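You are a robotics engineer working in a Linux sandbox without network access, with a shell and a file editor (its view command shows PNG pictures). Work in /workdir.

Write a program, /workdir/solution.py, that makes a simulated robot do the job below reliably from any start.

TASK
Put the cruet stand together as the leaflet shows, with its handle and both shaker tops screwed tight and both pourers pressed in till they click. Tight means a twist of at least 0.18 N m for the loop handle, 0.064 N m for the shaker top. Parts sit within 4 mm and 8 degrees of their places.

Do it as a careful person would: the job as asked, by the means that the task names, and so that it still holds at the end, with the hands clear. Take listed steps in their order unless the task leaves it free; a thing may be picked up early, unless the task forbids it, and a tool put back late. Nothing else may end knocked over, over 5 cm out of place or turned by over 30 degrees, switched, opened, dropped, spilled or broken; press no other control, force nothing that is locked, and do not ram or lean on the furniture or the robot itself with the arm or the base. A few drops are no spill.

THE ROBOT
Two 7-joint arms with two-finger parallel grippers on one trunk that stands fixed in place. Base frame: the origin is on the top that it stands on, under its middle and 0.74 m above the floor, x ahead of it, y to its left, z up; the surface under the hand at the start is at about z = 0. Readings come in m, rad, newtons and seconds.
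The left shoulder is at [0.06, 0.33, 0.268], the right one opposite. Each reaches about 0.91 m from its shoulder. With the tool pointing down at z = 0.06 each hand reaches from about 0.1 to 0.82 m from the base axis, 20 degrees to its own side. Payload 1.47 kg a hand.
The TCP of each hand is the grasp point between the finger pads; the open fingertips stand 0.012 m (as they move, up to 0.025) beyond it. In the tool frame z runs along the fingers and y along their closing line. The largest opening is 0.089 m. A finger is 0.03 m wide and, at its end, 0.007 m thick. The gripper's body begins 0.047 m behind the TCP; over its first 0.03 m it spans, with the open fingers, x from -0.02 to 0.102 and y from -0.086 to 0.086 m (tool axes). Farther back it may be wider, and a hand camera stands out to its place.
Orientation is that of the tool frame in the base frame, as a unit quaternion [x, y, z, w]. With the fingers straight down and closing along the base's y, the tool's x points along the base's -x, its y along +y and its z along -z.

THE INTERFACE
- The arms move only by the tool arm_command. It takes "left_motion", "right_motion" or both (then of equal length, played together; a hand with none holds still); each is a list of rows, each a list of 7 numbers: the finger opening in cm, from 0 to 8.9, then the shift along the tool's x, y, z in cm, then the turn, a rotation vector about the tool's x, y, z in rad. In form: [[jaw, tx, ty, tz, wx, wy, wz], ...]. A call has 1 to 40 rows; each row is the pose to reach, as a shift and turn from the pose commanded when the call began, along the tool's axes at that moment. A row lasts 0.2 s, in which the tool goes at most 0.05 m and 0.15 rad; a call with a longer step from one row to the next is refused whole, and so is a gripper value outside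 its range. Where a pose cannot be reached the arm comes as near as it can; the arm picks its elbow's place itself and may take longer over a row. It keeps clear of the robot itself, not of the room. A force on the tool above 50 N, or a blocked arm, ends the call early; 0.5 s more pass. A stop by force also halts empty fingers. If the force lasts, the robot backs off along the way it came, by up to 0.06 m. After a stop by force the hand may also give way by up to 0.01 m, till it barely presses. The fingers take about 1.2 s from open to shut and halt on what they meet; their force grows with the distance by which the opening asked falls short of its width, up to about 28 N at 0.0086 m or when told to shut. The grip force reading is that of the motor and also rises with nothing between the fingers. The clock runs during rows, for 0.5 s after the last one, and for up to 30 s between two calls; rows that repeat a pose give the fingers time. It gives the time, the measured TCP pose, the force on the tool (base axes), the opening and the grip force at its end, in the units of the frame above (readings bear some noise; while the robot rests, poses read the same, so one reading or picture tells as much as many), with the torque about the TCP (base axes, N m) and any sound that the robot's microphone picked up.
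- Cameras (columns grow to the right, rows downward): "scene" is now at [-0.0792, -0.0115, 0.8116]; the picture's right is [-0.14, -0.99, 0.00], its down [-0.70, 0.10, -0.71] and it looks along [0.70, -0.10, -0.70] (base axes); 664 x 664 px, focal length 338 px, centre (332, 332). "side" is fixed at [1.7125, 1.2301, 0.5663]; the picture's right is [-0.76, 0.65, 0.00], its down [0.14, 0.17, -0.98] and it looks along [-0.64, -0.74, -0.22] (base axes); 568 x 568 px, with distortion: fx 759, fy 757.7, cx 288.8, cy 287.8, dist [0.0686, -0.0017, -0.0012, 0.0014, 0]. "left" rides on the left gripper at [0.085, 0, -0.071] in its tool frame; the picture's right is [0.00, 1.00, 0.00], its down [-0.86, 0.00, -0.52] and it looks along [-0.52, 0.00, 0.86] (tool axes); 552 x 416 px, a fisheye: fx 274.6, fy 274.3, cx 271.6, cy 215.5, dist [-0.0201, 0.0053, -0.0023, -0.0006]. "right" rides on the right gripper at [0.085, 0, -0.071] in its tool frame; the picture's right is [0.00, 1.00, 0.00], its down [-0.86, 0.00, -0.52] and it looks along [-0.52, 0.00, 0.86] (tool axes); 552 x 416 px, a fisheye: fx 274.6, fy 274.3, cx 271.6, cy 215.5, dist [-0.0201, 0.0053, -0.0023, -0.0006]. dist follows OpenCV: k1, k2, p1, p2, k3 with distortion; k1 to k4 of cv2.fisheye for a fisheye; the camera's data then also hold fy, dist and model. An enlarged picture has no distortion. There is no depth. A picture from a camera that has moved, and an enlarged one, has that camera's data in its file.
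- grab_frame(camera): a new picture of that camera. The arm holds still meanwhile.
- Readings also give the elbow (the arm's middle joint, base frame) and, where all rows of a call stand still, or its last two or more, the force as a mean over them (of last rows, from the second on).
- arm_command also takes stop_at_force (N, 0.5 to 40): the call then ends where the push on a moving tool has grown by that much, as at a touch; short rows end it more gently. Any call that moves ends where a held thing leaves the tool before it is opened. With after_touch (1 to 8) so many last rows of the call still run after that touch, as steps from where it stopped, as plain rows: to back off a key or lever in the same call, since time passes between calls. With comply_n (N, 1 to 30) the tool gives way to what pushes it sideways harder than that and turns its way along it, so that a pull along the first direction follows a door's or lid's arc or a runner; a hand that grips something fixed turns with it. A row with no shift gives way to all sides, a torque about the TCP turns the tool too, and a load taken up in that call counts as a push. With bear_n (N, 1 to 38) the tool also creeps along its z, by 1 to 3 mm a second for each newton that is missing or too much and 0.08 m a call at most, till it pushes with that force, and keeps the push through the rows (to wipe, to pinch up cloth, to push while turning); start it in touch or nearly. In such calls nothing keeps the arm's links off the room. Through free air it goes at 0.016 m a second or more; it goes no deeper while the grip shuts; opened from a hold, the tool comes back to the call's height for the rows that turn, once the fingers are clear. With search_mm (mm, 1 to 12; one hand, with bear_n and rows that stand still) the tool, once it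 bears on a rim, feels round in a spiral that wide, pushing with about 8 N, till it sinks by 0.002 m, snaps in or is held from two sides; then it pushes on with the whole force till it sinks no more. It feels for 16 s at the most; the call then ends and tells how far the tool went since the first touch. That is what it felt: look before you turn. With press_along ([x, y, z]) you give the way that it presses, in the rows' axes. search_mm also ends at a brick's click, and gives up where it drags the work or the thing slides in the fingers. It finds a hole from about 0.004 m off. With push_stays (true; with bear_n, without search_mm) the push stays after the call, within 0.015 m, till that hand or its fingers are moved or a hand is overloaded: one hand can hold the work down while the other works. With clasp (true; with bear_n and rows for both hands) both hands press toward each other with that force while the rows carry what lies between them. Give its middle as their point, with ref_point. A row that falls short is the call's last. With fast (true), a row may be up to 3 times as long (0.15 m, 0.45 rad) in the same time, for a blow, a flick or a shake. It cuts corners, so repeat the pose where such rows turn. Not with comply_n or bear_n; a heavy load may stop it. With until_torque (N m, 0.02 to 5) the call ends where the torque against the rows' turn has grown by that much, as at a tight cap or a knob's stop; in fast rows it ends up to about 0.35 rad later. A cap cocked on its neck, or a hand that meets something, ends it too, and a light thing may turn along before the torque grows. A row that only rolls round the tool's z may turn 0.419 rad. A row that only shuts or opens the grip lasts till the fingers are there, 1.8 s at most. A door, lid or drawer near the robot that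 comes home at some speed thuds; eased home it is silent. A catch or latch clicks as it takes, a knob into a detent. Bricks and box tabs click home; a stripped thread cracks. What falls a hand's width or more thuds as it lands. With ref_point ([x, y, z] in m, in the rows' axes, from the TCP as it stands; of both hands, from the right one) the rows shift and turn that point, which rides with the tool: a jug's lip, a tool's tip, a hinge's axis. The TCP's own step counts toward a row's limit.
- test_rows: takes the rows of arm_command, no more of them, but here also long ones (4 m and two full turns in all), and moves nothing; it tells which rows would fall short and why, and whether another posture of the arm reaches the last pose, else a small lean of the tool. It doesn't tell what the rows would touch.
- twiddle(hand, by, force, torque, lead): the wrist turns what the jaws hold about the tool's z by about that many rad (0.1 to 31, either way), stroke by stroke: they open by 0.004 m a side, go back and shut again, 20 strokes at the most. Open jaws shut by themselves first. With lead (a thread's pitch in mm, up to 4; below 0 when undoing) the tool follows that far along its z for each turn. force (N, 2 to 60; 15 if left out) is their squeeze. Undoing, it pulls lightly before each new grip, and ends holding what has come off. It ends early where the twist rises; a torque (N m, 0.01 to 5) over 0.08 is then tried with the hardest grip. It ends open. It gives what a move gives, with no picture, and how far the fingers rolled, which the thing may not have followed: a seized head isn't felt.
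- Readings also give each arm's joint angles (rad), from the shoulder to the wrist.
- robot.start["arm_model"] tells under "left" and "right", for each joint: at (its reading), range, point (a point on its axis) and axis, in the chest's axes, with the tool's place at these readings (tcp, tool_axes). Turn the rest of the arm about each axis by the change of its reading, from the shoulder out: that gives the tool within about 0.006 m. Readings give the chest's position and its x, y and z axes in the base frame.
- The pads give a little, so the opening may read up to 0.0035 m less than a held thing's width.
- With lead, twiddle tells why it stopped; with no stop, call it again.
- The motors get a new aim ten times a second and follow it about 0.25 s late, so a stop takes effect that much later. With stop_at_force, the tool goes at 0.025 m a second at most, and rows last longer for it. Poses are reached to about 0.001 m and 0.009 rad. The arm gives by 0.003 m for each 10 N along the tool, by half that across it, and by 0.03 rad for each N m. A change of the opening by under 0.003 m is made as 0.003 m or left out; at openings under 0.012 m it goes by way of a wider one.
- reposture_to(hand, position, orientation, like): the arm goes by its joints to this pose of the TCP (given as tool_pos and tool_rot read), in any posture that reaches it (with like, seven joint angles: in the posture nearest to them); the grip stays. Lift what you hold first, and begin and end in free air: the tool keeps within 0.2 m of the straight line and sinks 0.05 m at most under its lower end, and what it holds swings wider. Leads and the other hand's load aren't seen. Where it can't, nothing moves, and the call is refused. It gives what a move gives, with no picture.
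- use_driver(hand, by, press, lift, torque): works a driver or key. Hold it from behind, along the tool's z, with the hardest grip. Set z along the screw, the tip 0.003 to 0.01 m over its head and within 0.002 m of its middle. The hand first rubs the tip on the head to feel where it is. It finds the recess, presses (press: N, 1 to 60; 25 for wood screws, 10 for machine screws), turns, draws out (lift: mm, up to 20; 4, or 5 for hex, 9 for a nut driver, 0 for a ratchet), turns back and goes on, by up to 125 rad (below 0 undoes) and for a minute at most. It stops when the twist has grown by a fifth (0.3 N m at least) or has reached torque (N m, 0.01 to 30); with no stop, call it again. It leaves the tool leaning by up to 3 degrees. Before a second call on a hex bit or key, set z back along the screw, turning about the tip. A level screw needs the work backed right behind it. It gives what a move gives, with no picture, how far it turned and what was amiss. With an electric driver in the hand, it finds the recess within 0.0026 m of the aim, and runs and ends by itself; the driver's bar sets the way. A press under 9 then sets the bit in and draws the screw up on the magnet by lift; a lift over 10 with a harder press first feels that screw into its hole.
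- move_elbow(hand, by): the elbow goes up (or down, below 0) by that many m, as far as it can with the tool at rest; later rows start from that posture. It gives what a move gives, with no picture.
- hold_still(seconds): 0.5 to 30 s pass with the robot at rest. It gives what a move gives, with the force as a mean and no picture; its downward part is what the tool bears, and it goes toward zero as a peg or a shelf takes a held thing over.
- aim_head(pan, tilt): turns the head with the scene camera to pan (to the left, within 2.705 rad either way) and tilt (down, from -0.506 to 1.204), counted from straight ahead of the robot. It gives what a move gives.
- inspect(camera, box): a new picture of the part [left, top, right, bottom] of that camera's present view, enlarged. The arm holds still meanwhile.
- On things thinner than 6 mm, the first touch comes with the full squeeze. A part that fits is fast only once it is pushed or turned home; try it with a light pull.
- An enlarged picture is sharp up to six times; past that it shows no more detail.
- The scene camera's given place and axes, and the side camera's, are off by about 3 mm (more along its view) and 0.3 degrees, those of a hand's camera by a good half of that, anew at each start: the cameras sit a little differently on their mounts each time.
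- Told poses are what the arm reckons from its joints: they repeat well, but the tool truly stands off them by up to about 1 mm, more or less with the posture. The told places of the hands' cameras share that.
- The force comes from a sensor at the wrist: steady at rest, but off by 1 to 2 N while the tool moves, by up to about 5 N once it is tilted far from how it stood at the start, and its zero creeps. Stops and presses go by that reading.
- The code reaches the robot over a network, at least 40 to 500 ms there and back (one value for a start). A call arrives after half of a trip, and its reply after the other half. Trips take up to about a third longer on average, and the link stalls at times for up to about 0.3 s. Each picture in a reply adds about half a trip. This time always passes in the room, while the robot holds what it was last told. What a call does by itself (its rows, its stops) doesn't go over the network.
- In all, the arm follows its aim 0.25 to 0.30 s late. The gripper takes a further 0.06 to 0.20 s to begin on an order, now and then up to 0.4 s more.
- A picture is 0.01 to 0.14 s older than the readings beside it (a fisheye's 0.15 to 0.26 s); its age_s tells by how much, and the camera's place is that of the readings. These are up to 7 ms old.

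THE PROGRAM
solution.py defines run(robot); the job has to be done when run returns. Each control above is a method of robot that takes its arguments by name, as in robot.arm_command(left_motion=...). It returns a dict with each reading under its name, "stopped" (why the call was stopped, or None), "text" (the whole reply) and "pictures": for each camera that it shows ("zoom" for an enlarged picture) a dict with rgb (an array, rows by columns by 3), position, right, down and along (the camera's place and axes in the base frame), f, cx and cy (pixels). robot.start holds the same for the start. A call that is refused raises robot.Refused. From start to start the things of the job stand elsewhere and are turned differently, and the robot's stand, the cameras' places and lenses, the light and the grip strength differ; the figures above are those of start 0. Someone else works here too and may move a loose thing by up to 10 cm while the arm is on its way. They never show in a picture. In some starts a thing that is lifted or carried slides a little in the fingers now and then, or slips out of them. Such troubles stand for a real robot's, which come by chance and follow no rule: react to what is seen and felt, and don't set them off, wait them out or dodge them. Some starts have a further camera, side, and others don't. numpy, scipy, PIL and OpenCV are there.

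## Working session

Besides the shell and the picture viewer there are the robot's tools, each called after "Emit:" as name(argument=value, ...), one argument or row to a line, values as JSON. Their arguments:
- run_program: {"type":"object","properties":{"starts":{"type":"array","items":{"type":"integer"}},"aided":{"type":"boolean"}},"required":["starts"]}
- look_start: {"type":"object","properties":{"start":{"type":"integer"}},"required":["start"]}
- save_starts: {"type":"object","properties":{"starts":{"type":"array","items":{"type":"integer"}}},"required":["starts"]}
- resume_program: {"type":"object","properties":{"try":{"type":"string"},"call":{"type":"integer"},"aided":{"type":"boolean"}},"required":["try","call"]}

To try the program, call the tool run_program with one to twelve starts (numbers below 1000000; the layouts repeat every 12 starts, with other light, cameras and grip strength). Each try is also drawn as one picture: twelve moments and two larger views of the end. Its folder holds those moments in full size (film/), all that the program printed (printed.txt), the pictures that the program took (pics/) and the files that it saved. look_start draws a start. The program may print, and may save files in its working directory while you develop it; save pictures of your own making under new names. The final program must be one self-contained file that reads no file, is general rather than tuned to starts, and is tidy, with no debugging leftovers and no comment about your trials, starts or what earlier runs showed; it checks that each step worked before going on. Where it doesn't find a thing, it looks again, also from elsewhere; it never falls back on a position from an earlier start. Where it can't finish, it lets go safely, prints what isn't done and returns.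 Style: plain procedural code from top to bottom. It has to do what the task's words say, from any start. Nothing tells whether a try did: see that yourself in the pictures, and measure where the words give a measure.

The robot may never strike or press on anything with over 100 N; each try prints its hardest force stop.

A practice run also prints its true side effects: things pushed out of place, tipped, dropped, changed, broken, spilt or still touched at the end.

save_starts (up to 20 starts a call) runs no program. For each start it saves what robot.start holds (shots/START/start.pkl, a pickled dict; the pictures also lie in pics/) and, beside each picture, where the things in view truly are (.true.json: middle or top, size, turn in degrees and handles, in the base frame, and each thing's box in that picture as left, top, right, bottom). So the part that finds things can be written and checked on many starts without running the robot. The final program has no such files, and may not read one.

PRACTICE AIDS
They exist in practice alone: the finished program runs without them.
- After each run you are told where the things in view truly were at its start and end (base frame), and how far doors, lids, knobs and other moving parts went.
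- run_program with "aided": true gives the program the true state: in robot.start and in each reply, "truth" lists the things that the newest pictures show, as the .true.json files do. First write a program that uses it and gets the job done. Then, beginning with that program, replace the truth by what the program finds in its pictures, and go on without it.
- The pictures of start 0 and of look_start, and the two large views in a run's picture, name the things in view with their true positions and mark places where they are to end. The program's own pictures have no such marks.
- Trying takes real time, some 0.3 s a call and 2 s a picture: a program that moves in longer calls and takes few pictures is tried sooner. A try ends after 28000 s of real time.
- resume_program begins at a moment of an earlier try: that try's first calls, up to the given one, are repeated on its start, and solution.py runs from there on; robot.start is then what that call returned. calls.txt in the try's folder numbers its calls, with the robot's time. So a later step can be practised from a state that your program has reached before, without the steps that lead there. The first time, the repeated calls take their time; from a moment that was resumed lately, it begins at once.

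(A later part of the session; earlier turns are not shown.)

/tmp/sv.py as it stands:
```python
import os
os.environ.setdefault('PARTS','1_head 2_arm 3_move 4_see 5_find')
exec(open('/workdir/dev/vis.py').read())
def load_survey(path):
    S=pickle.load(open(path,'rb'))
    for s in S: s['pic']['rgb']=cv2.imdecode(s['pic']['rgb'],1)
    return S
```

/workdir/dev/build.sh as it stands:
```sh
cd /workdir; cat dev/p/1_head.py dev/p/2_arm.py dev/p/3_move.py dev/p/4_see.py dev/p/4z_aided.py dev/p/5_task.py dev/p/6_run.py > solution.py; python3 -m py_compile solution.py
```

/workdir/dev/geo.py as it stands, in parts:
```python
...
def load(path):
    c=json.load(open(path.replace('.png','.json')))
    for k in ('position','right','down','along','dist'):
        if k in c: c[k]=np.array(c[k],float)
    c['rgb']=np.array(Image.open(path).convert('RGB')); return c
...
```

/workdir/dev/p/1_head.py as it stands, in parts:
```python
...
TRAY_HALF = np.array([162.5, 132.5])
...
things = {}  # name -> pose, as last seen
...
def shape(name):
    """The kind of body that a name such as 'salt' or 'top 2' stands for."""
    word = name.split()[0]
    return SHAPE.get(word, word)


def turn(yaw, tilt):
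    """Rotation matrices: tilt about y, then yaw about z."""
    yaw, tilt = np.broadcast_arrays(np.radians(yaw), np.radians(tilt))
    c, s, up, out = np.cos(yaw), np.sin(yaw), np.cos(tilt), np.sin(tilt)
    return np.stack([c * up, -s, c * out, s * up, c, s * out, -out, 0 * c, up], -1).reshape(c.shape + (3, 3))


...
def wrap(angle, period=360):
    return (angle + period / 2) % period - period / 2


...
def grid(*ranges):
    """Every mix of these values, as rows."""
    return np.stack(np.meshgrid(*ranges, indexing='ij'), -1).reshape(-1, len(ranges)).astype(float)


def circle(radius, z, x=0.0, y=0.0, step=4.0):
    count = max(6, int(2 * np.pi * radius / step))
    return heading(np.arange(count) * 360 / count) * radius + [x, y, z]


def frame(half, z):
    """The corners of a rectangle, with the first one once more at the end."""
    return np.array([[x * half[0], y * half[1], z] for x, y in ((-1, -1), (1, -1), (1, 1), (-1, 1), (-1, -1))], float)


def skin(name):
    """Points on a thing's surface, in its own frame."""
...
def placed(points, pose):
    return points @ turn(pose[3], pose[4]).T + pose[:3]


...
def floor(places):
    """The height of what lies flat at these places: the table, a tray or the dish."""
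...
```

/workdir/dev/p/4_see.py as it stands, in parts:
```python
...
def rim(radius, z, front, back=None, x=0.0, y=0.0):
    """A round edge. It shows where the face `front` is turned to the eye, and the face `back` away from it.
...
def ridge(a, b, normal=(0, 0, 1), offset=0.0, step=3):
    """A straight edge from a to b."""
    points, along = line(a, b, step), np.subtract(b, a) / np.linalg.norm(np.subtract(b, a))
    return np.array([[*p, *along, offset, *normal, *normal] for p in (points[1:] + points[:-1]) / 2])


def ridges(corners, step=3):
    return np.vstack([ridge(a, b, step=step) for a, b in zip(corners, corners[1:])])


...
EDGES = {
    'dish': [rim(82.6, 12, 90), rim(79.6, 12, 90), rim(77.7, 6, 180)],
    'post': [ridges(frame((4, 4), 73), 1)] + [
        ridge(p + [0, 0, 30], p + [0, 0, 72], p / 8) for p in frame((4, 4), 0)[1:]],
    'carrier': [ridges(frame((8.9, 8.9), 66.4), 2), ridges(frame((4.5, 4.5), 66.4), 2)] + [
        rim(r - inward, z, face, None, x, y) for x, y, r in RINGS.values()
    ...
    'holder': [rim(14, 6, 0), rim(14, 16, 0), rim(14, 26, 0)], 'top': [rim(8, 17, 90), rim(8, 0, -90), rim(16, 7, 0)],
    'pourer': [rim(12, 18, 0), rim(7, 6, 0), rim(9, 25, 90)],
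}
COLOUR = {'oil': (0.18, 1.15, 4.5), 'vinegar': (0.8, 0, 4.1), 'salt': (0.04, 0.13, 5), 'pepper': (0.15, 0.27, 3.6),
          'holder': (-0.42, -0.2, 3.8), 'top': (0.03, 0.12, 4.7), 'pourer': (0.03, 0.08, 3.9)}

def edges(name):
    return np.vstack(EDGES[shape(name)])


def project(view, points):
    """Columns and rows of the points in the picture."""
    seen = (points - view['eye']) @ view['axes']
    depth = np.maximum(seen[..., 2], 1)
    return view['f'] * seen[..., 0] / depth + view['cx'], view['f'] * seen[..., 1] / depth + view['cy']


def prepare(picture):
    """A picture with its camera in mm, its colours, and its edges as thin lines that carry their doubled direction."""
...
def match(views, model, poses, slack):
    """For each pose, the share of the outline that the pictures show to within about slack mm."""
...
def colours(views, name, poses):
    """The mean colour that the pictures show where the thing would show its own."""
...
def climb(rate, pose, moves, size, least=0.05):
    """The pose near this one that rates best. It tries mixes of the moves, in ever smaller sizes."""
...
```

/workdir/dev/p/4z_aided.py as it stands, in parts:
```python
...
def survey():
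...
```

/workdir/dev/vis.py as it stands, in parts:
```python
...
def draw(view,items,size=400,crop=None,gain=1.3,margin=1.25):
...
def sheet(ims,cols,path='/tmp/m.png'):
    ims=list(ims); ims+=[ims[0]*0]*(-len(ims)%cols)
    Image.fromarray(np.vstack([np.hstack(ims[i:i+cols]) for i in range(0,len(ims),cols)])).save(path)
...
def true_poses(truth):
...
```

View /tmp/m.png

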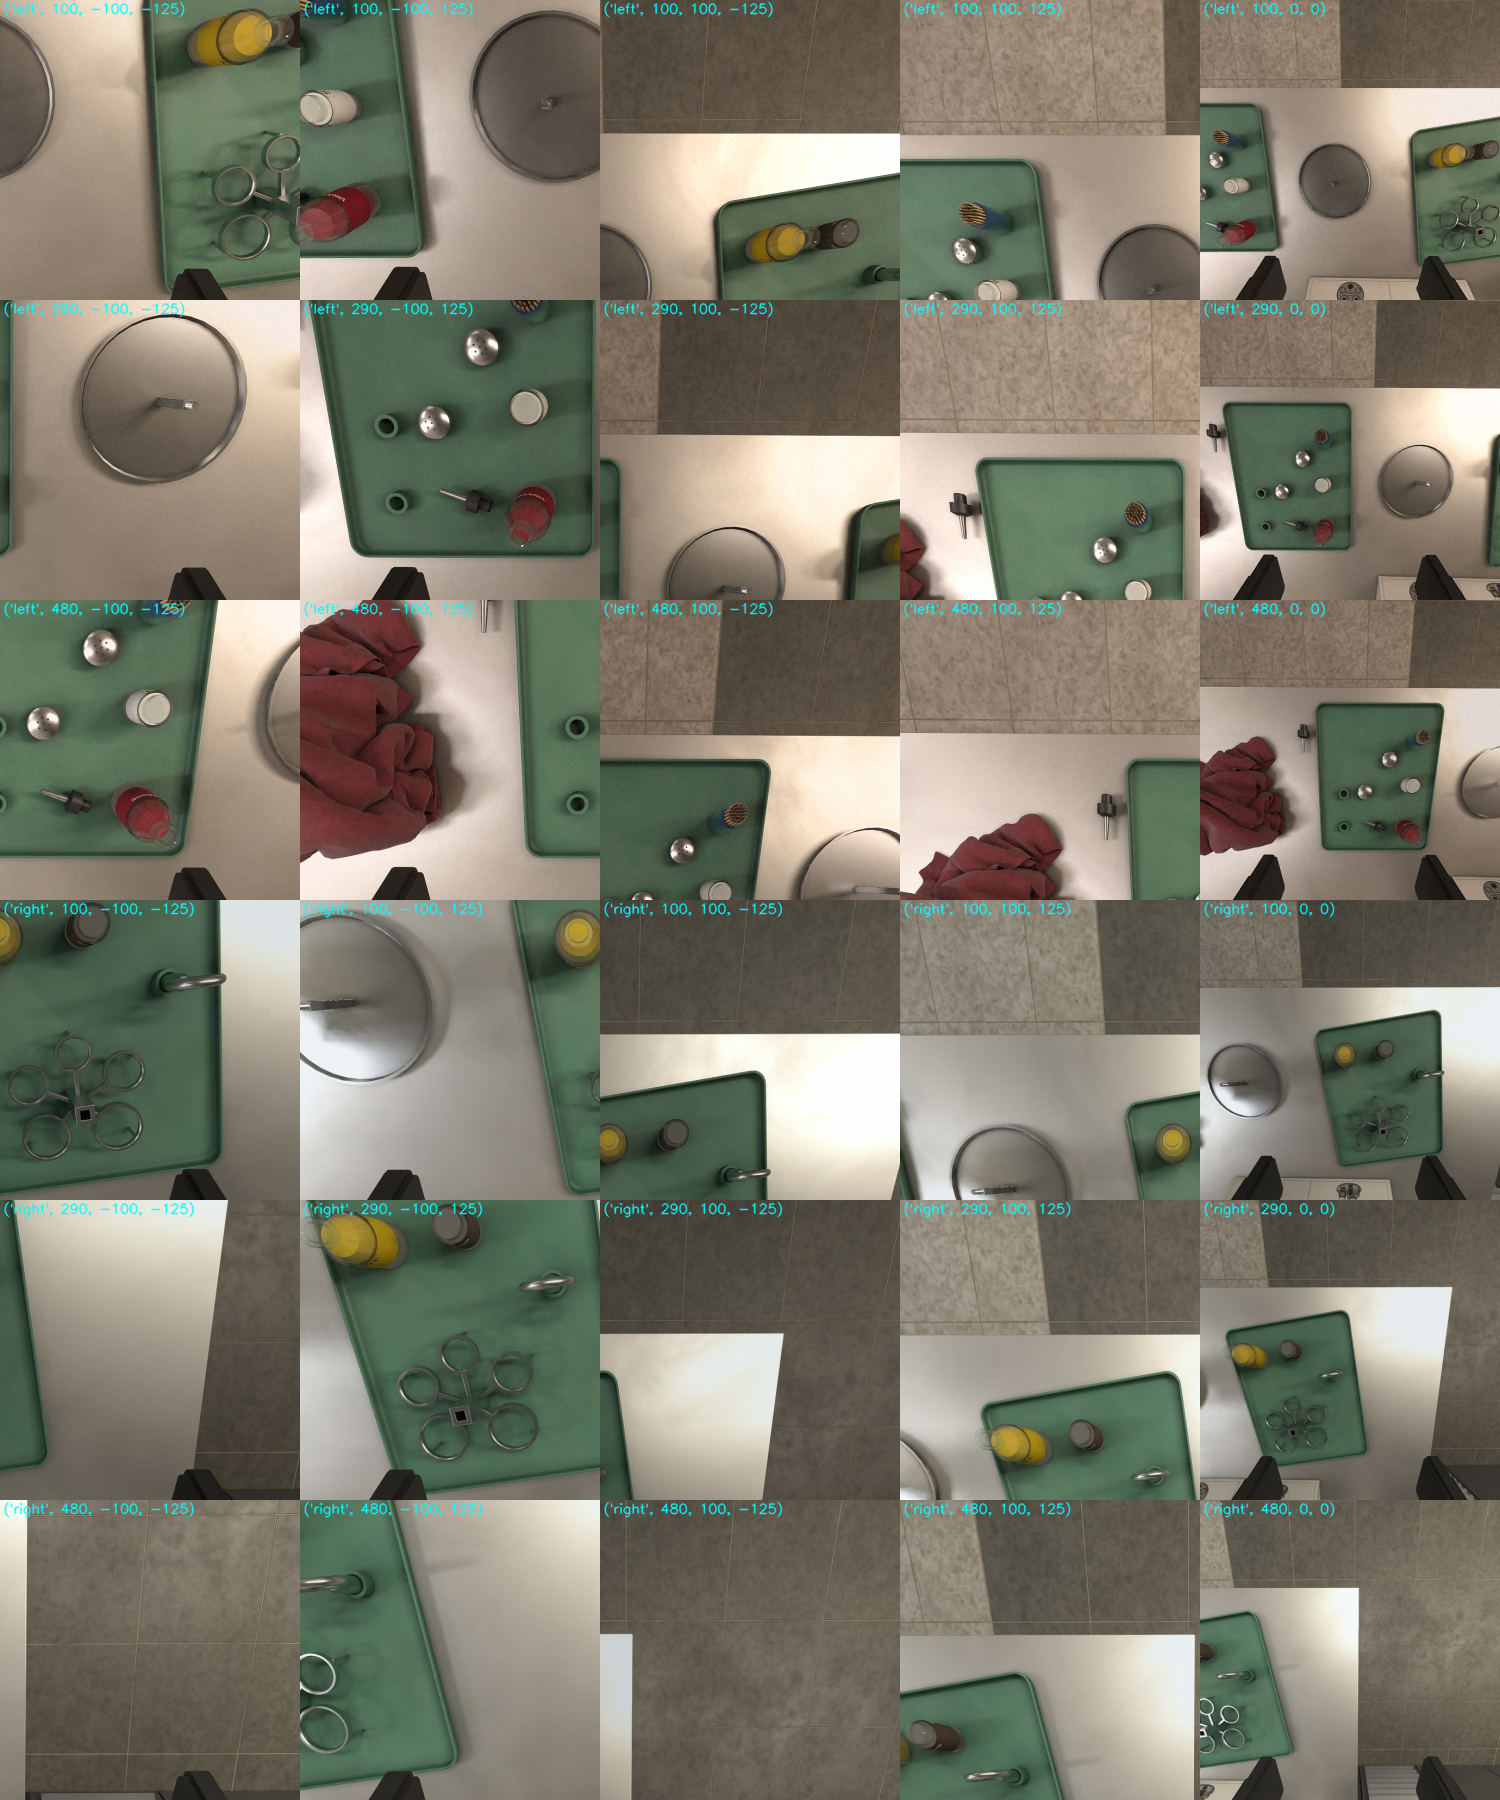

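```bash
cd /workdir; cat > /tmp/a.py <<'EOF'
exec(open('/tmp/sv.py').read())
ims=[]
for st in (12,13,16):
    S=load_survey(f'runs/027_start{st}/survey.pkl')
    ims+=[cv2.resize(s['pic']['rgb'],(500,500),interpolation=cv2.INTER_AREA) for s in S[:2]]
sheet(ims[0::2]+ims[1::2],3)
print([t for t in S[0]['truth'] if 'leaf' in t['name']])
print(pickle.load(open('dev/leaf.pkl','rb')))
EOF
python3 /tmp/a.py
```

```text
[{'name': 'cruet leaflet', 'centre': [0.219, -0.264, 0.133], 'size': [0.42, 0.193, 0.265], 'yaw': 91.0, 'tilt': 0, 'foot_top_z': [0.0, 0.265]}]
[array([222., -80.,   0.,  -2.,   0.]), array([169.,   5.,   0.,  -1.,   0.]), array([223., -61.,   0.,   0.,   0.]), array([ 227., -126.,    0.,   -2.,    0.]), array([ 219., -264.,    0.,    1.,    0.]), array([223., -38.,   0.,  -4.,   0.]), array([169.,   2.,   0.,  -3.,   0.]), array([176.,  -6.,   0.,   3.,   0.]), array([223., -28.,   0.,  10.,   0.]), array([231., -37.,   0.,   8.,   0.]), array([ 232., -117.,    0.,    2.,    0.]), array([164.,  15.,   0.,  -2.,   0.])]
```

View /tmp/m.png

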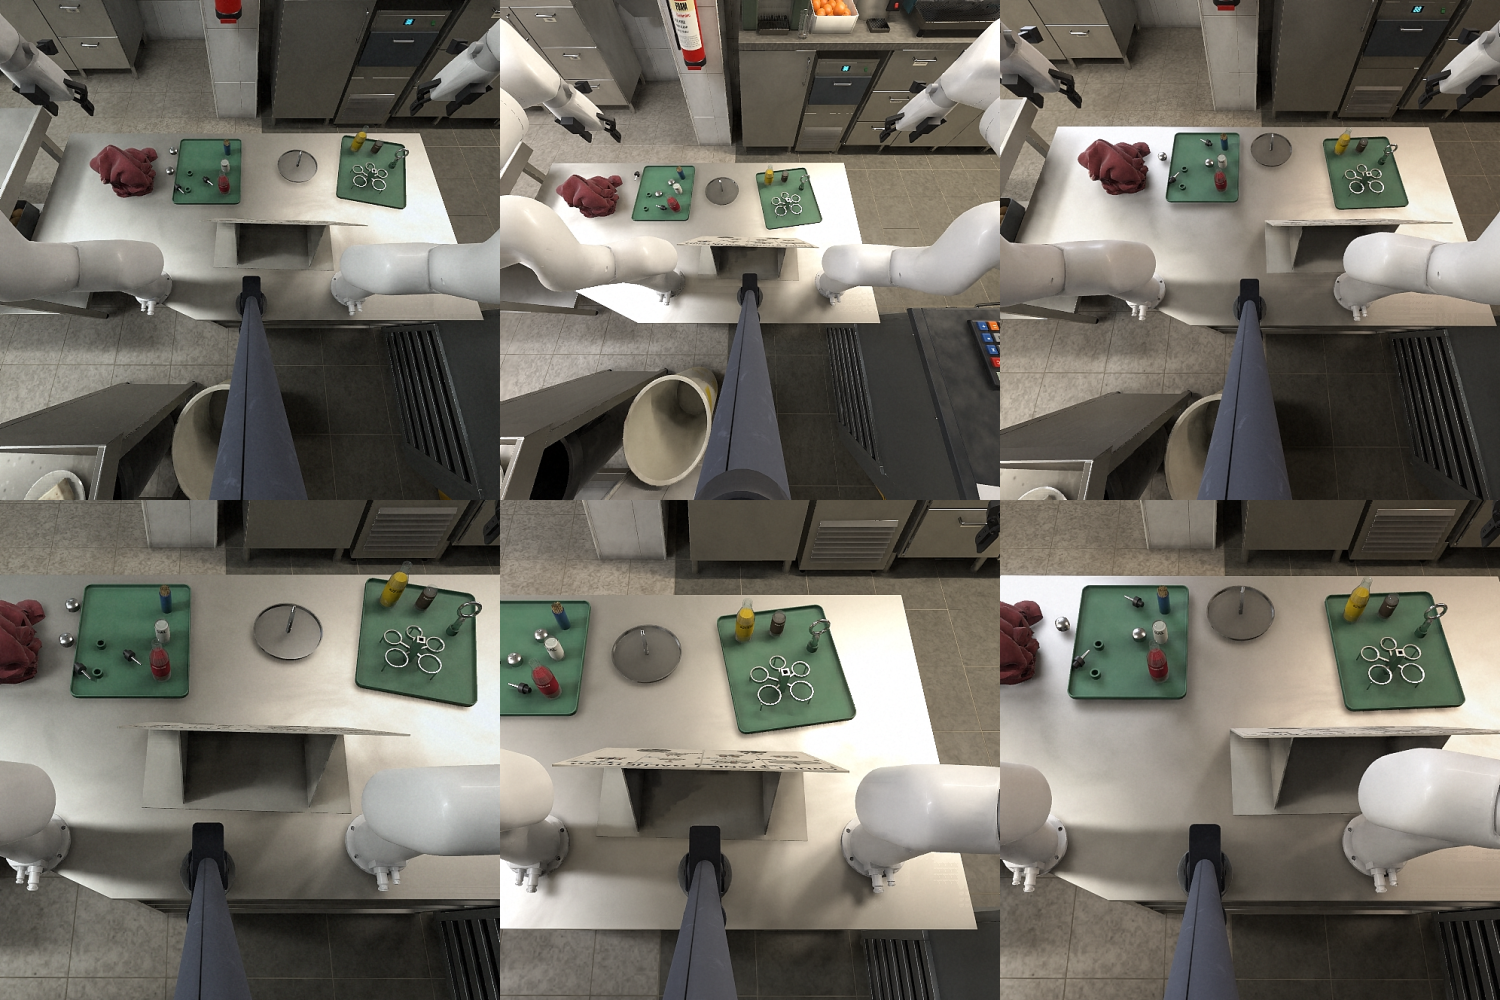

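```bash
cd /workdir; cat > /tmp/a.py <<'EOF'
exec(open('/tmp/sv.py').read())
L=pickle.load(open('dev/leaf.pkl','rb'))
ims=[]
st_model=np.vstack([*EDGES['leaflet']]+[ridges([(-96,y,0),(-50,y,255)],12) for y in (-128,128)]+[ridges([(-96,y,0),(90,y,0)],12) for y in (-128,128)])
for st in (12,13,16):
    S=load_survey(f'runs/027_start{st}/survey.pkl')
    v=prepare(S[1]['pic'])
    ims.append(draw(v,[(st_model,L[st-12])],size=700,gain=1.2))
    v=prepare(S[6]['pic'])
    ims.append(draw(v,[(st_model,L[st-12])],size=700,gain=1.2,crop=(276,400,276)))
sheet(ims[0::2]+ims[1::2],3)
EOF
python3 /tmp/a.py
```

```text
(no output)
```

View /tmp/m.png

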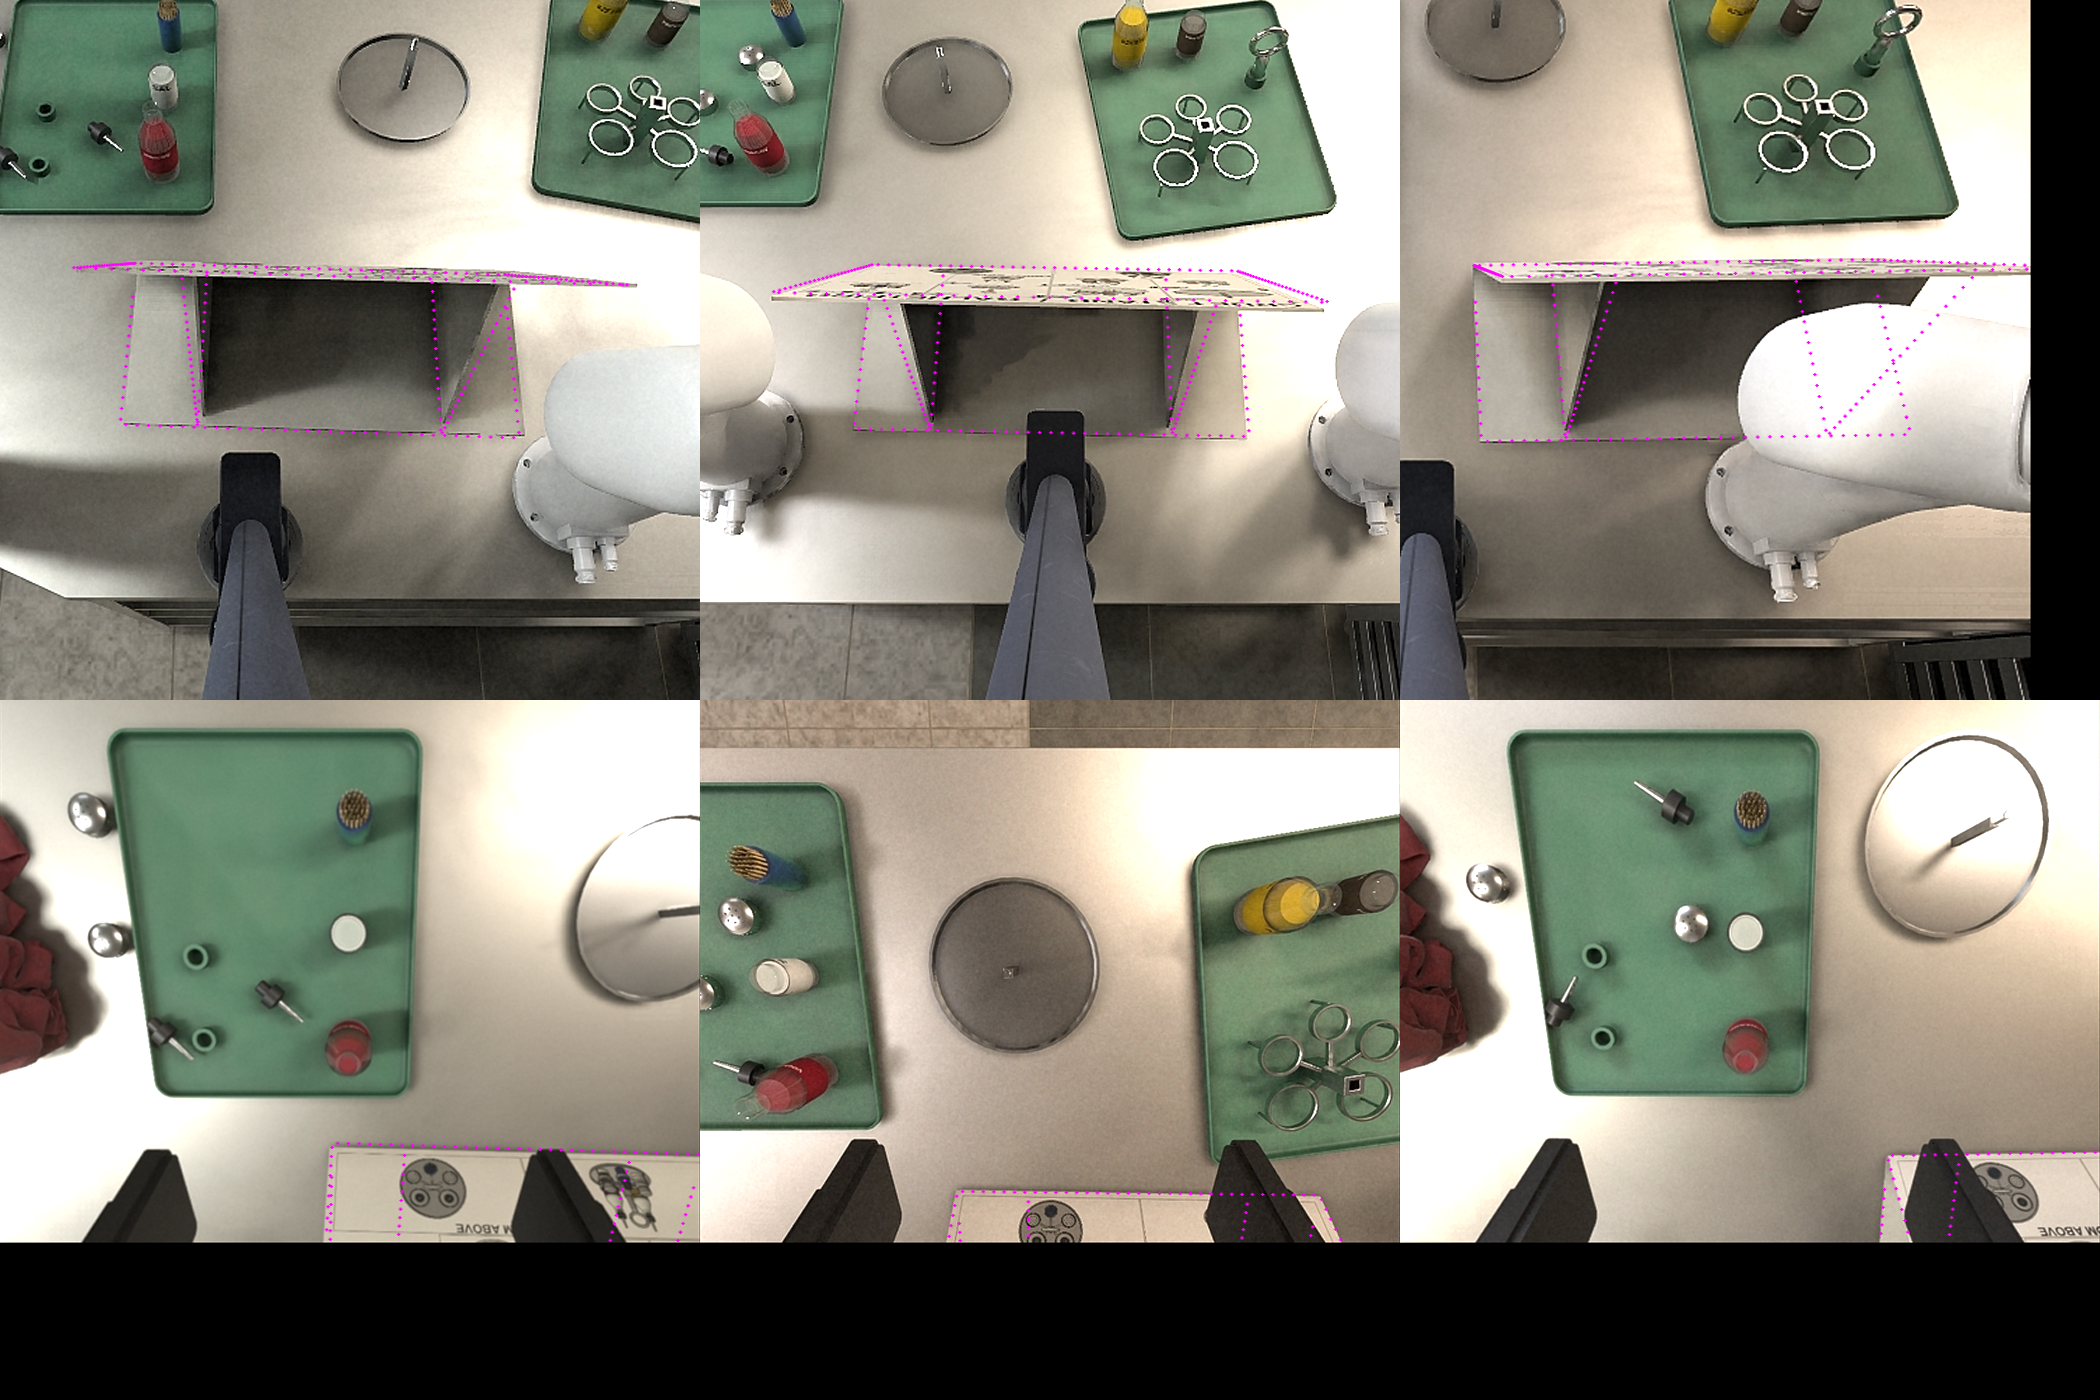

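```bash
cd /workdir; grep -n -i "left the\|slip\|thud\|no longer" runs/02[2-6]_start*/printed.txt | grep -v fit_pourer | cut -c1-260 | head -30; echo; grep -h "INHAND" runs/026_start*/printed.txt | awk '{print}' | python3 -c "
import sys,re
for l in sys.stdin:
    v=eval(re.search(r'\[.*\]',l).group())
    if max(map(abs,v))>2.5: print(l.strip())
"; python3 - <<'EOF'
import json,glob
for f in sorted(glob.glob('/workdir/shots/*/pics/*left.json'))[:12]:
    c=json.load(open(f)); print(f.split('/')[3],{k:c[k] for k in c if k in('f','fy','cx','cy','width','height','size')})
EOF
```

```text
runs/022_start4/printed.txt:23:725 run<<module> l [534.9, -38.7, 115.2, 40.1, 30.1] F[0.5, 0.3, 0.0] T0.02 w22.4 g0 stopped in row 3 (left hand): the held thing left the tool; the commanded pose is now the measured one
runs/022_start4/printed.txt:36:805 run<<module> l [539.0, -37.3, 117.7, 39.8, 30.1] F[0.5, 0.3, -0.1] T0.02 w17.1 g0 stopped in row 3 (left hand): the held thing left the tool; the commanded pose is now the measured one
runs/026_start1/printed.txt:155:316 travel<fill_ring r [581.4, -170.7, 248.6, 169.9, -20.0] F[0.3, -0.5, 0.1] T-0.02 w0.0 g2 heard: thud stopped in row 9 (right hand): the held thing left the tool; the commanded pose is now the measured one
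runs/026_start1/printed.txt:172:RuntimeError: the right hand did not get where it should: stopped in row 9 (right hand): the held thing left the tool; the commanded pose is now the measured one
runs/026_start2/printed.txt:410:720 travel<fill_ring l [446.9, 105.5, 211.2, 150.0, 0.1] F[-0.3, 0.7, -0.4] T0.01 w0.0 g20 stopped in row 4 (left hand): the held thing left the tool; the commanded pose is now the measured one
runs/026_start2/printed.txt:427:RuntimeError: the left hand did not get where it should: stopped in row 4 (left hand): the held thing left the tool; the commanded pose is now the measured one
runs/026_start6/printed.txt:38:80 travel<fit_carrier r [499.8, 9.4, 183.1, -79.8, -0.3] F[0.0, -0.2, 0.0] T0.0 w0.0 g16 stopped in row 15 (right hand): the held thing left the tool; the commanded pose is now the measured one
runs/026_start6/printed.txt:55:RuntimeError: the right hand did not get where it should: stopped in row 15 (right hand): the held thing left the tool; the commanded pose is now the measured one

INHAND carrier [0.8, -0.2, -12.6] tilt 0.003
INHAND handle [-1.1, -1.2, -3.1] tilt 0.002 0
INHAND pourer 2 [0.8, 0.4, -6.2] tilt 0.001 0
INHAND pourer 2 [0.5, 0.6, -6.5] tilt 0.001 0
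INHAND carrier [1.0, -0.9, -8.5] tilt 0.001
0 {'f': 274.6, 'cx': 271.6, 'cy': 215.5, 'fy': 274.3}
1 {'f': 274.6, 'cx': 271.6, 'cy': 215.5, 'fy': 274.3}
10 {'f': 274.6, 'cx': 271.6, 'cy': 215.5, 'fy': 274.3}
11 {'f': 274.6, 'cx': 271.6, 'cy': 215.5, 'fy': 274.3}
2 {'f': 274.6, 'cx': 271.6, 'cy': 215.5, 'fy': 274.3}
3 {'f': 274.6, 'cx': 271.6, 'cy': 215.5, 'fy': 274.3}
4 {'f': 274.6, 'cx': 271.6, 'cy': 215.5, 'fy': 274.3}
5 {'f': 274.6, 'cx': 271.6, 'cy': 215.5, 'fy': 274.3}
6 {'f': 274.6, 'cx': 271.6, 'cy': 215.5, 'fy': 274.3}
7 {'f': 274.6, 'cx': 271.6, 'cy': 215.5, 'fy': 274.3}
8 {'f': 274.6, 'cx': 271.6, 'cy': 215.5, 'fy': 274.3}
9 {'f': 274.6, 'cx': 271.6, 'cy': 215.5, 'fy': 274.3}
```

```bash
cd /workdir; python3 - <<'EOF'
s=open('dev/p/4_see.py').read()
s=s.replace("""    'pourer': [rim(12, 18, 0), rim(7, 6, 0), rim(9, 25, 90)],
}""","""    'pourer': [rim(12, 18, 0), rim(7, 6, 0), rim(9, 25, 90)], 'socket': [rim(9.5, 12, 90)], 'mount': [rim(11, 17, 90)],
    'tray': [ridges(frame(TRAY_HALF - 20, 4), 40)], 'cloth': [ridge((-1, 0, 20), (1, 0, 20))],
}""")
s=s.replace("""'pourer': (0.03, 0.08, 3.9)}""","""'pourer': (0.03, 0.08, 3.9),
          'tray': (-0.23, 0.25, 4.4), 'socket': (-0.23, 0.25, 4.2), 'mount': (-0.23, 0.25, 4.2), 'cloth': (0.68, 0.02, 4.1)}""")
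open('dev/p/4_see.py','w').write(s)
EOF
cat > dev/p/5_find.py <<'EOF'


# ---------------------------------------------------------------- finding things

# How a kind of thing can rest, as (height of its foot, tilt, step of yaw); the usual way comes first.
RESTS = {
    'dish': [(0, 0, 360)], 'carrier': [(0, 0, 10)], 'handle': [(0, 0, 15), (8, 93, 10)],
    'cruet': [(0, 0, 360), (21, 90, 10)], 'shaker': [(0, 0, 360), (16, 90, 12)], 'holder': [(0, 0, 360), (14, 90, 12)],
    'top': [(0, 0, 360), (18, 180, 360), (16, 90, 20)], 'pourer': [(12, 90, 15), (0, 0, 360)],
    'socket': [(0, 0, 360)], 'mount': [(0, 0, 360)], 'tray': [(0, 0, 4)],
}
MIDDLE = {'cruet': 40, 'shaker': 28, 'holder': 28, 'handle': 48, 'top': 9, 'pourer': 18}


def middle(name, poses):
    poses = np.asarray(poses)
    return poses[..., :3] + MIDDLE.get(shape(name), 10) * turn(poses[..., 3], poses[..., 4])[..., 2]


def colour_gap(views, name, poses):
    return np.linalg.norm((colours(views, name, poses) - COLOUR[name.split()[0]]) / [0.15, 0.3, 0.5], axis=1)


def rating(views, name, poses, slack):
    """How well the pictures show the thing at each pose, by its outline and its colour."""
    rates = match(views, edges(name), poses, slack)
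    if name.split()[0] in COLOUR:
        rates -= 0.1 * np.clip(colour_gap(views, name, poses) - 1.2, 0, 3)
    return rates


def refine(views, name, pose, size, slack=0.35):
    """The best pose near this one, at the same height and tilt, and how well it rates."""
    moves = [[1, 0, 0, 0, 0], [0, 1, 0, 0, 0]]
    if 5 < pose[4] < 175 or shape(name) in ('carrier', 'handle', 'tray', 'leaflet'):
        by = 0.4 if shape(name) in ('tray', 'leaflet') else 1.5
        moves.append([*np.cross(middle(name, pose) - pose[:3], [0, 0, np.radians(by)]), by, 0])
    model = edges(name)
    pose, _ = climb(lambda poses, step: match(views, model, poses, max(step, slack)), pose, moves, size, slack / 4)
    return pose, rating(views, name, pose[None], max(slack, 0.6))[0]


def resting(name, places, rests):
    """The poses in which the thing could rest with its middle over one of these places."""
    poses = []
    for height, tilt, turns in rests:
        for yaw in np.arange(0, 360, turns):
            pose = np.array([0, 0, height, yaw, tilt], float)
            pose[:2] -= middle(name, pose)[:2]
            poses.append(np.column_stack([places, floor(places), 0 * places]) + pose)
    return np.vstack(poses)


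def scan(views, name, poses, step):
    """The best pose near any of these, which lie about step apart, and its rating."""
    model = edges(name)
    for thin, keep in ((len(model) // 24 | 1, max(3000, len(poses) // 30)), (len(model) // 70 | 1, 1500)):
        poses = poses[np.argsort(-match(views, model[::thin], poses, step * 0.6))[:keep]]
    rates = rating(views, name, poses, step * 0.6)
    found = []
    for _ in range(5):
        best = poses[np.argmax(rates)]
        found.append(refine(views, name, best, step / 2, step / 4))
        rates[(np.linalg.norm(poses[:, :3] - best[:3], axis=1) < 2.5 * step) & (np.abs(wrap(poses[:, 3] - best[3])) < 25)] = -1
    return max(found, key=lambda item: item[1])


def blank(views, points):
    """Wipes out the edges near these points, which a thing that has been found accounts for."""
    for view in views:
        columns, rows = project(view, points)
        mask = np.zeros(view['colour'].shape[:2], np.uint8)
        radius = int(4 * view['f'] / np.linalg.norm(points.mean(0) - view['eye']) + 1)
        for column, row in np.clip([columns, rows], -99, 9999).T:
            cv2.circle(mask, (int(column), int(row)), radius, 1, -1)
        if mask.any():
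            view['lines'] = {0: view['lines'][0] * (1 - mask[..., None])}


def find_cloth(views):
    """Points over a heap of red cloth, which is taken to rise steeply from its edge."""
    xs, ys = np.arange(250, 800, 6), np.arange(-800, 1000, 6)
    places = grid(xs, ys, [0], [0], [0])
    colour = colours(views, 'cloth', places)
    red = ((colour[:, 0] > 0.4) & (colour[:, 1] < 0.35)).reshape(len(xs), len(ys)).astype(np.uint8)
    red = cv2.morphologyEx(red, cv2.MORPH_OPEN, cv2.getStructuringElement(cv2.MORPH_ELLIPSE, (15, 15)))
    places[:, 2] = np.minimum(6 * cv2.distanceTransform(red, cv2.DIST_L2, 3).ravel(), 140)
    return places[places[:, 2] > 0, :3]
EOF
cat >> /tmp/sv.py <<'EOF'
def truth_of(S):
    tr=[t for s in S for t in s['truth']]
    T=true_poses(tr)
    for t in tr:
        if 'tray' in t['name'] or 'leaflet' in t['name']:
            p=np.array([t['centre'][0]*1000,t['centre'][1]*1000,0,t['yaw']-90,0]); n='tray' if 'tray' in t['name'] else 'leaflet'
            if not any(m==n and np.linalg.norm(q[:2]-p[:2])<5 for m,q,_ in T): T.append((n,p,p[:3]))
    for n,p,c in list(T):
        if n=='handle': T.append(('mount',p*[1,1,1,0,0],p[:3]))
        if n=='tray' and p[1]>0:
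            for y in (20,100):
                q=placed(np.array([75.,y,4]),p+[0,0,0,90,0]); T.append(('socket',np.array([*q,0,0]),q))
    return T
def err(T,name,pose):
    k=name.split()[0]; c=pose[:3]+turn(pose[3],pose[4])[:,2]*(27 if k=='pourer' else 0)
    cand=[(np.linalg.norm((c-(cc if k=='pourer' else p[:3]))[:2]),p) for n,p,cc in T if n==k]
    if not cand: return 999,0
    d,p=min(cand,key=lambda a:a[0]); return d,(wrap(pose[3]-p[3],{'carrier':360}.get(k,180)) if k in('carrier','handle','tray','leaflet') else 0)
EOF
cat > /tmp/a.py <<'EOF'
exec(open('/tmp/sv.py').read())
mode=sys.argv[1]
for st in map(int,sys.argv[2:]):
    S=load_survey(glob.glob(f'runs/02[78]_start{st}/survey.pkl')[0]); T=truth_of(S); things.clear()
    t0=time.time()
    sel=[s for s in S[2:] if (s['tag'][2]==0)==(mode=='wide')] if mode!='all' else S[2:]
    views=[prepare(s['pic']) for s in sel]; head=[prepare(S[1]['pic'])]
    out=[]
    p,r=scan(head,'leaflet',grid(np.arange(100,320,8),np.arange(-400,400,8),[0],np.arange(-20,21,2),[0]),8); out.append(('leaflet',r,*err(T,'leaflet',p),time.time()-t0))
    cloth=find_cloth(views); blank(views,cloth*[1,1,0]); print(st,'cloth',len(cloth),cloth.min(0),cloth.max(0),round(time.time()-t0,1))
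    for name in ('tray 1','tray 2','dish','carrier','oil','vinegar','holder','salt','pepper','mount','handle','pourer 1','pourer 2','top 1','top 2','socket 1','socket 2'):
        t0=time.time(); step={'tray':12,'dish':6,'carrier':5}.get(shape(name),4)
        places=grid(np.arange(360,770,step),np.arange(-680,720,step))
        poses=resting(name,places,RESTS[shape(name)][:1])
        if shape(name)=='tray': poses[:,2]=0; poses=poses[poses[:,3]<180]
        p,r=scan(views,name,poses,step); things[name]=p
        dt=time.time()-t0
        if name!='mount': blank(views,placed(skin(name),p))
        if name in('tray 2','dish','carrier','holder','salt','pepper','handle','pourer 2','top 2','socket 2'):
            p2,r2=scan(views,name,poses,step)
        else: r2=0
        out.append((name,r,*err(T,name,p),dt,r2))
    print('  '+' | '.join(f"{o[0]} {o[1]:.2f}"+(f"/{o[5]:.2f}" if len(o)>5 and o[5] else '')+f" e{o[2]:.0f}"+(f",{o[3]:.0f}" if o[3] else '')+f" {o[4]:.0f}s" for o in out))
EOF
(python3 /tmp/a.py wide 12 13 14 15 16 17 > /tmp/w.txt &  python3 /tmp/a.py tiles 12 13 > /tmp/t.txt; wait); cat /tmp/w.txt; echo; cat /tmp/t.txt
```

```text
12 cloth 765 [418.   394.     5.73] [634.   562.    68.76] 0.7
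  leaflet 0.63 e7,0 1s | tray 1 0.74 e1,-1 2s | tray 2 0.69/0.42 e2,-0 2s | dish 0.62/0.12 e3 0s | carrier 0.54/0.13 e3,-1 7s | oil 0.55 e2 1s | vinegar 0.41 e1 1s | holder 0.43/0.41 e1 1s | salt 0.54/0.50 e634 1s | pepper 0.35/0.11 e632 1s | mount 0.51 e840 1s | handle 0.44/0.28 e3,0 10s | pourer 1 0.50 e1 10s | pourer 2 0.39/0.16 e1 9s | top 1 0.58 e2 1s | top 2 0.58/0.24 e3 1s | socket 1 0.69 e2 0s | socket 2 0.69/0.18 e2 0s
13 cloth 800 [364.   640.     5.73] [574.   820.    82.92] 0.6
  leaflet 0.54 e5,-0 1s | tray 1 0.57 e4,-0 2s | tray 2 0.51/0.42 e7,0 2s | dish 0.57/0.13 e2 0s | carrier 0.53/0.12 e3,-0 5s | oil 0.50 e2 1s | vinegar 0.38 e3 1s | holder 0.36/0.30 e3 1s | salt 0.54/0.52 e523 1s | pepper 0.35/0.16 e524 1s | mount 0.51 e748 0s | handle 0.38/0.38 e2,-3 8s | pourer 1 0.51 e3 8s | pourer 2 0.44/0.22 e3 6s | top 1 0.55 e2 1s | top 2 0.49/0.23 e2 1s | socket 1 0.71 e3 0s | socket 2 0.69/0.11 e3 0s
14 cloth 710 [418.   394.     5.73] [628.   550.    69.73] 0.7
  leaflet 0.61 e0,1 1s | tray 1 0.68 e1,0 2s | tray 2 0.63/0.34 e5 2s | dish 0.62/0.11 e2 0s | carrier 0.52/0.12 e3,0 6s | oil 0.58 e2 1s | vinegar 0.44 e1 1s | holder 0.39/0.39 e89 1s | salt 0.55/0.18 e588 1s | pepper 0.09/0.07 e824 1s | mount 0.52 e809 0s | handle 0.34/0.28 e3,-0 9s | pourer 1 0.52 e1 9s | pourer 2 0.38/0.15 e1 8s | top 1 0.50 e1 1s | top 2 0.22/0.18 e78 1s | socket 1 0.69 e2 0s | socket 2 0.22/0.17 e197 0s
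15 cloth 705 [424.   394.     5.73] [634.   544.    65.52] 0.5
  leaflet 0.68 e2 0s | tray 1 0.80 e4,-0 1s | tray 2 0.63/0.36 e3,-0 2s | dish 0.59/0.12 e2 0s | carrier 0.44/0.13 e1,-1 5s | oil 0.56 e2 1s | vinegar 0.41 e3 1s | holder 0.44/0.33 e88 1s | salt 0.46/0.16 e632 0s | pepper 0.07/0.06 e859 0s | mount 0.51 e851 0s | handle 0.43/0.27 e2,-4 6s | pourer 1 0.46 e3 6s | pourer 2 0.42/0.16 e4 6s | top 1 0.45 e4 0s | top 2 0.19/0.18 e97 0s | socket 1 0.69 e4 0s | socket 2 0.20/0.14 e200 0s
16 cloth 915 [424.   394.     5.73] [634.   598.    82.16] 0.5
  leaflet 0.61 e2 0s | tray 1 0.62 e3,0 1s | tray 2 0.59/0.31 e2,0 1s | dish 0.57/0.12 e3 0s | carrier 0.45/0.12 e1,0 5s | oil 0.51 e3 0s | vinegar 0.34 e3 0s | holder 0.38/0.36 e532 0s | salt 0.44/0.16 e2 0s | pepper 0.06/0.07 e152 0s | mount 0.51 e770 0s | handle 0.31/0.24 e1,4 8s | pourer 1 0.44 e1 7s | pourer 2 0.38/0.15 e3 7s | top 1 0.62 e1 1s | top 2 0.47/0.23 e2 1s | socket 1 0.68 e2 0s | socket 2 0.67/0.20 e3 0s
17 cloth 744 [424.   394.     5.73] [634.   556.    68.76] 0.5
  leaflet 0.65 e3 0s | tray 1 0.66 e3,1 1s | tray 2 0.51/0.41 e11,-0 1s | dish 0.49/0.14 e1 0s | carrier 0.44/0.12 e4,-0 5s | oil 0.49 e5 1s | vinegar 0.25 e4 1s | holder 0.36/0.31 e4 1s | salt 0.43/0.43 e572 0s | pepper 0.26/0.08 e574 1s | mount 0.50 e796 0s | handle 0.37/0.23 e4,4 8s | pourer 1 0.50 e4 7s | pourer 2 0.42/0.16 e4 8s | top 1 0.41 e4 0s | top 2 0.38/0.21 e3 0s | socket 1 0.67 e3 0s | socket 2 0.63/0.16 e4 0s

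12 cloth 609 [412.   394.     5.73] [592.   550.    69.73] 2.0
  leaflet 0.63 e7,0 2s | tray 1 0.91 e1,-0 5s | tray 2 0.88/0.58 e1,0 4s | dish 0.84/0.22 e3 1s | carrier 0.89/0.18 e3,-0 14s | oil 0.68 e2 2s | vinegar 0.61 e1 1s | holder 0.52/0.49 e1 2s | salt 0.68/0.60 e1 2s | pepper 0.76/0.11 e2 1s | mount 0.59 e841 1s | handle 0.52/0.35 e3,0 15s | pourer 1 0.63 e2 15s | pourer 2 0.49/0.21 e1 15s | top 1 0.76 e2 1s | top 2 0.67/0.30 e2 1s | socket 1 0.90 e2 1s | socket 2 0.82/0.20 e2 1s
13 cloth 360 [370.   670.     5.73] [526.   778.    49.29] 1.7
  leaflet 0.54 e5,-0 1s | tray 1 0.79 e2,-0 4s | tray 2 0.74/0.62 e2,-0 4s | dish 0.88/0.24 e1 1s | carrier 0.85/0.19 e2,-0 10s | oil 0.67 e2 2s | vinegar 0.56 e3 1s | holder 0.45/0.41 e2 2s | salt 0.68/0.68 e523 2s | pepper 0.50/0.22 e524 1s | mount 0.61 e751 1s | handle 0.57/0.45 e3,-1 13s | pourer 1 0.69 e3 15s | pourer 2 0.57/0.27 e3 10s | top 1 0.74 e2 1s | top 2 0.64/0.32 e2 1s | socket 1 0.83 e3 0s | socket 2 0.83/0.16 e3 0s
```

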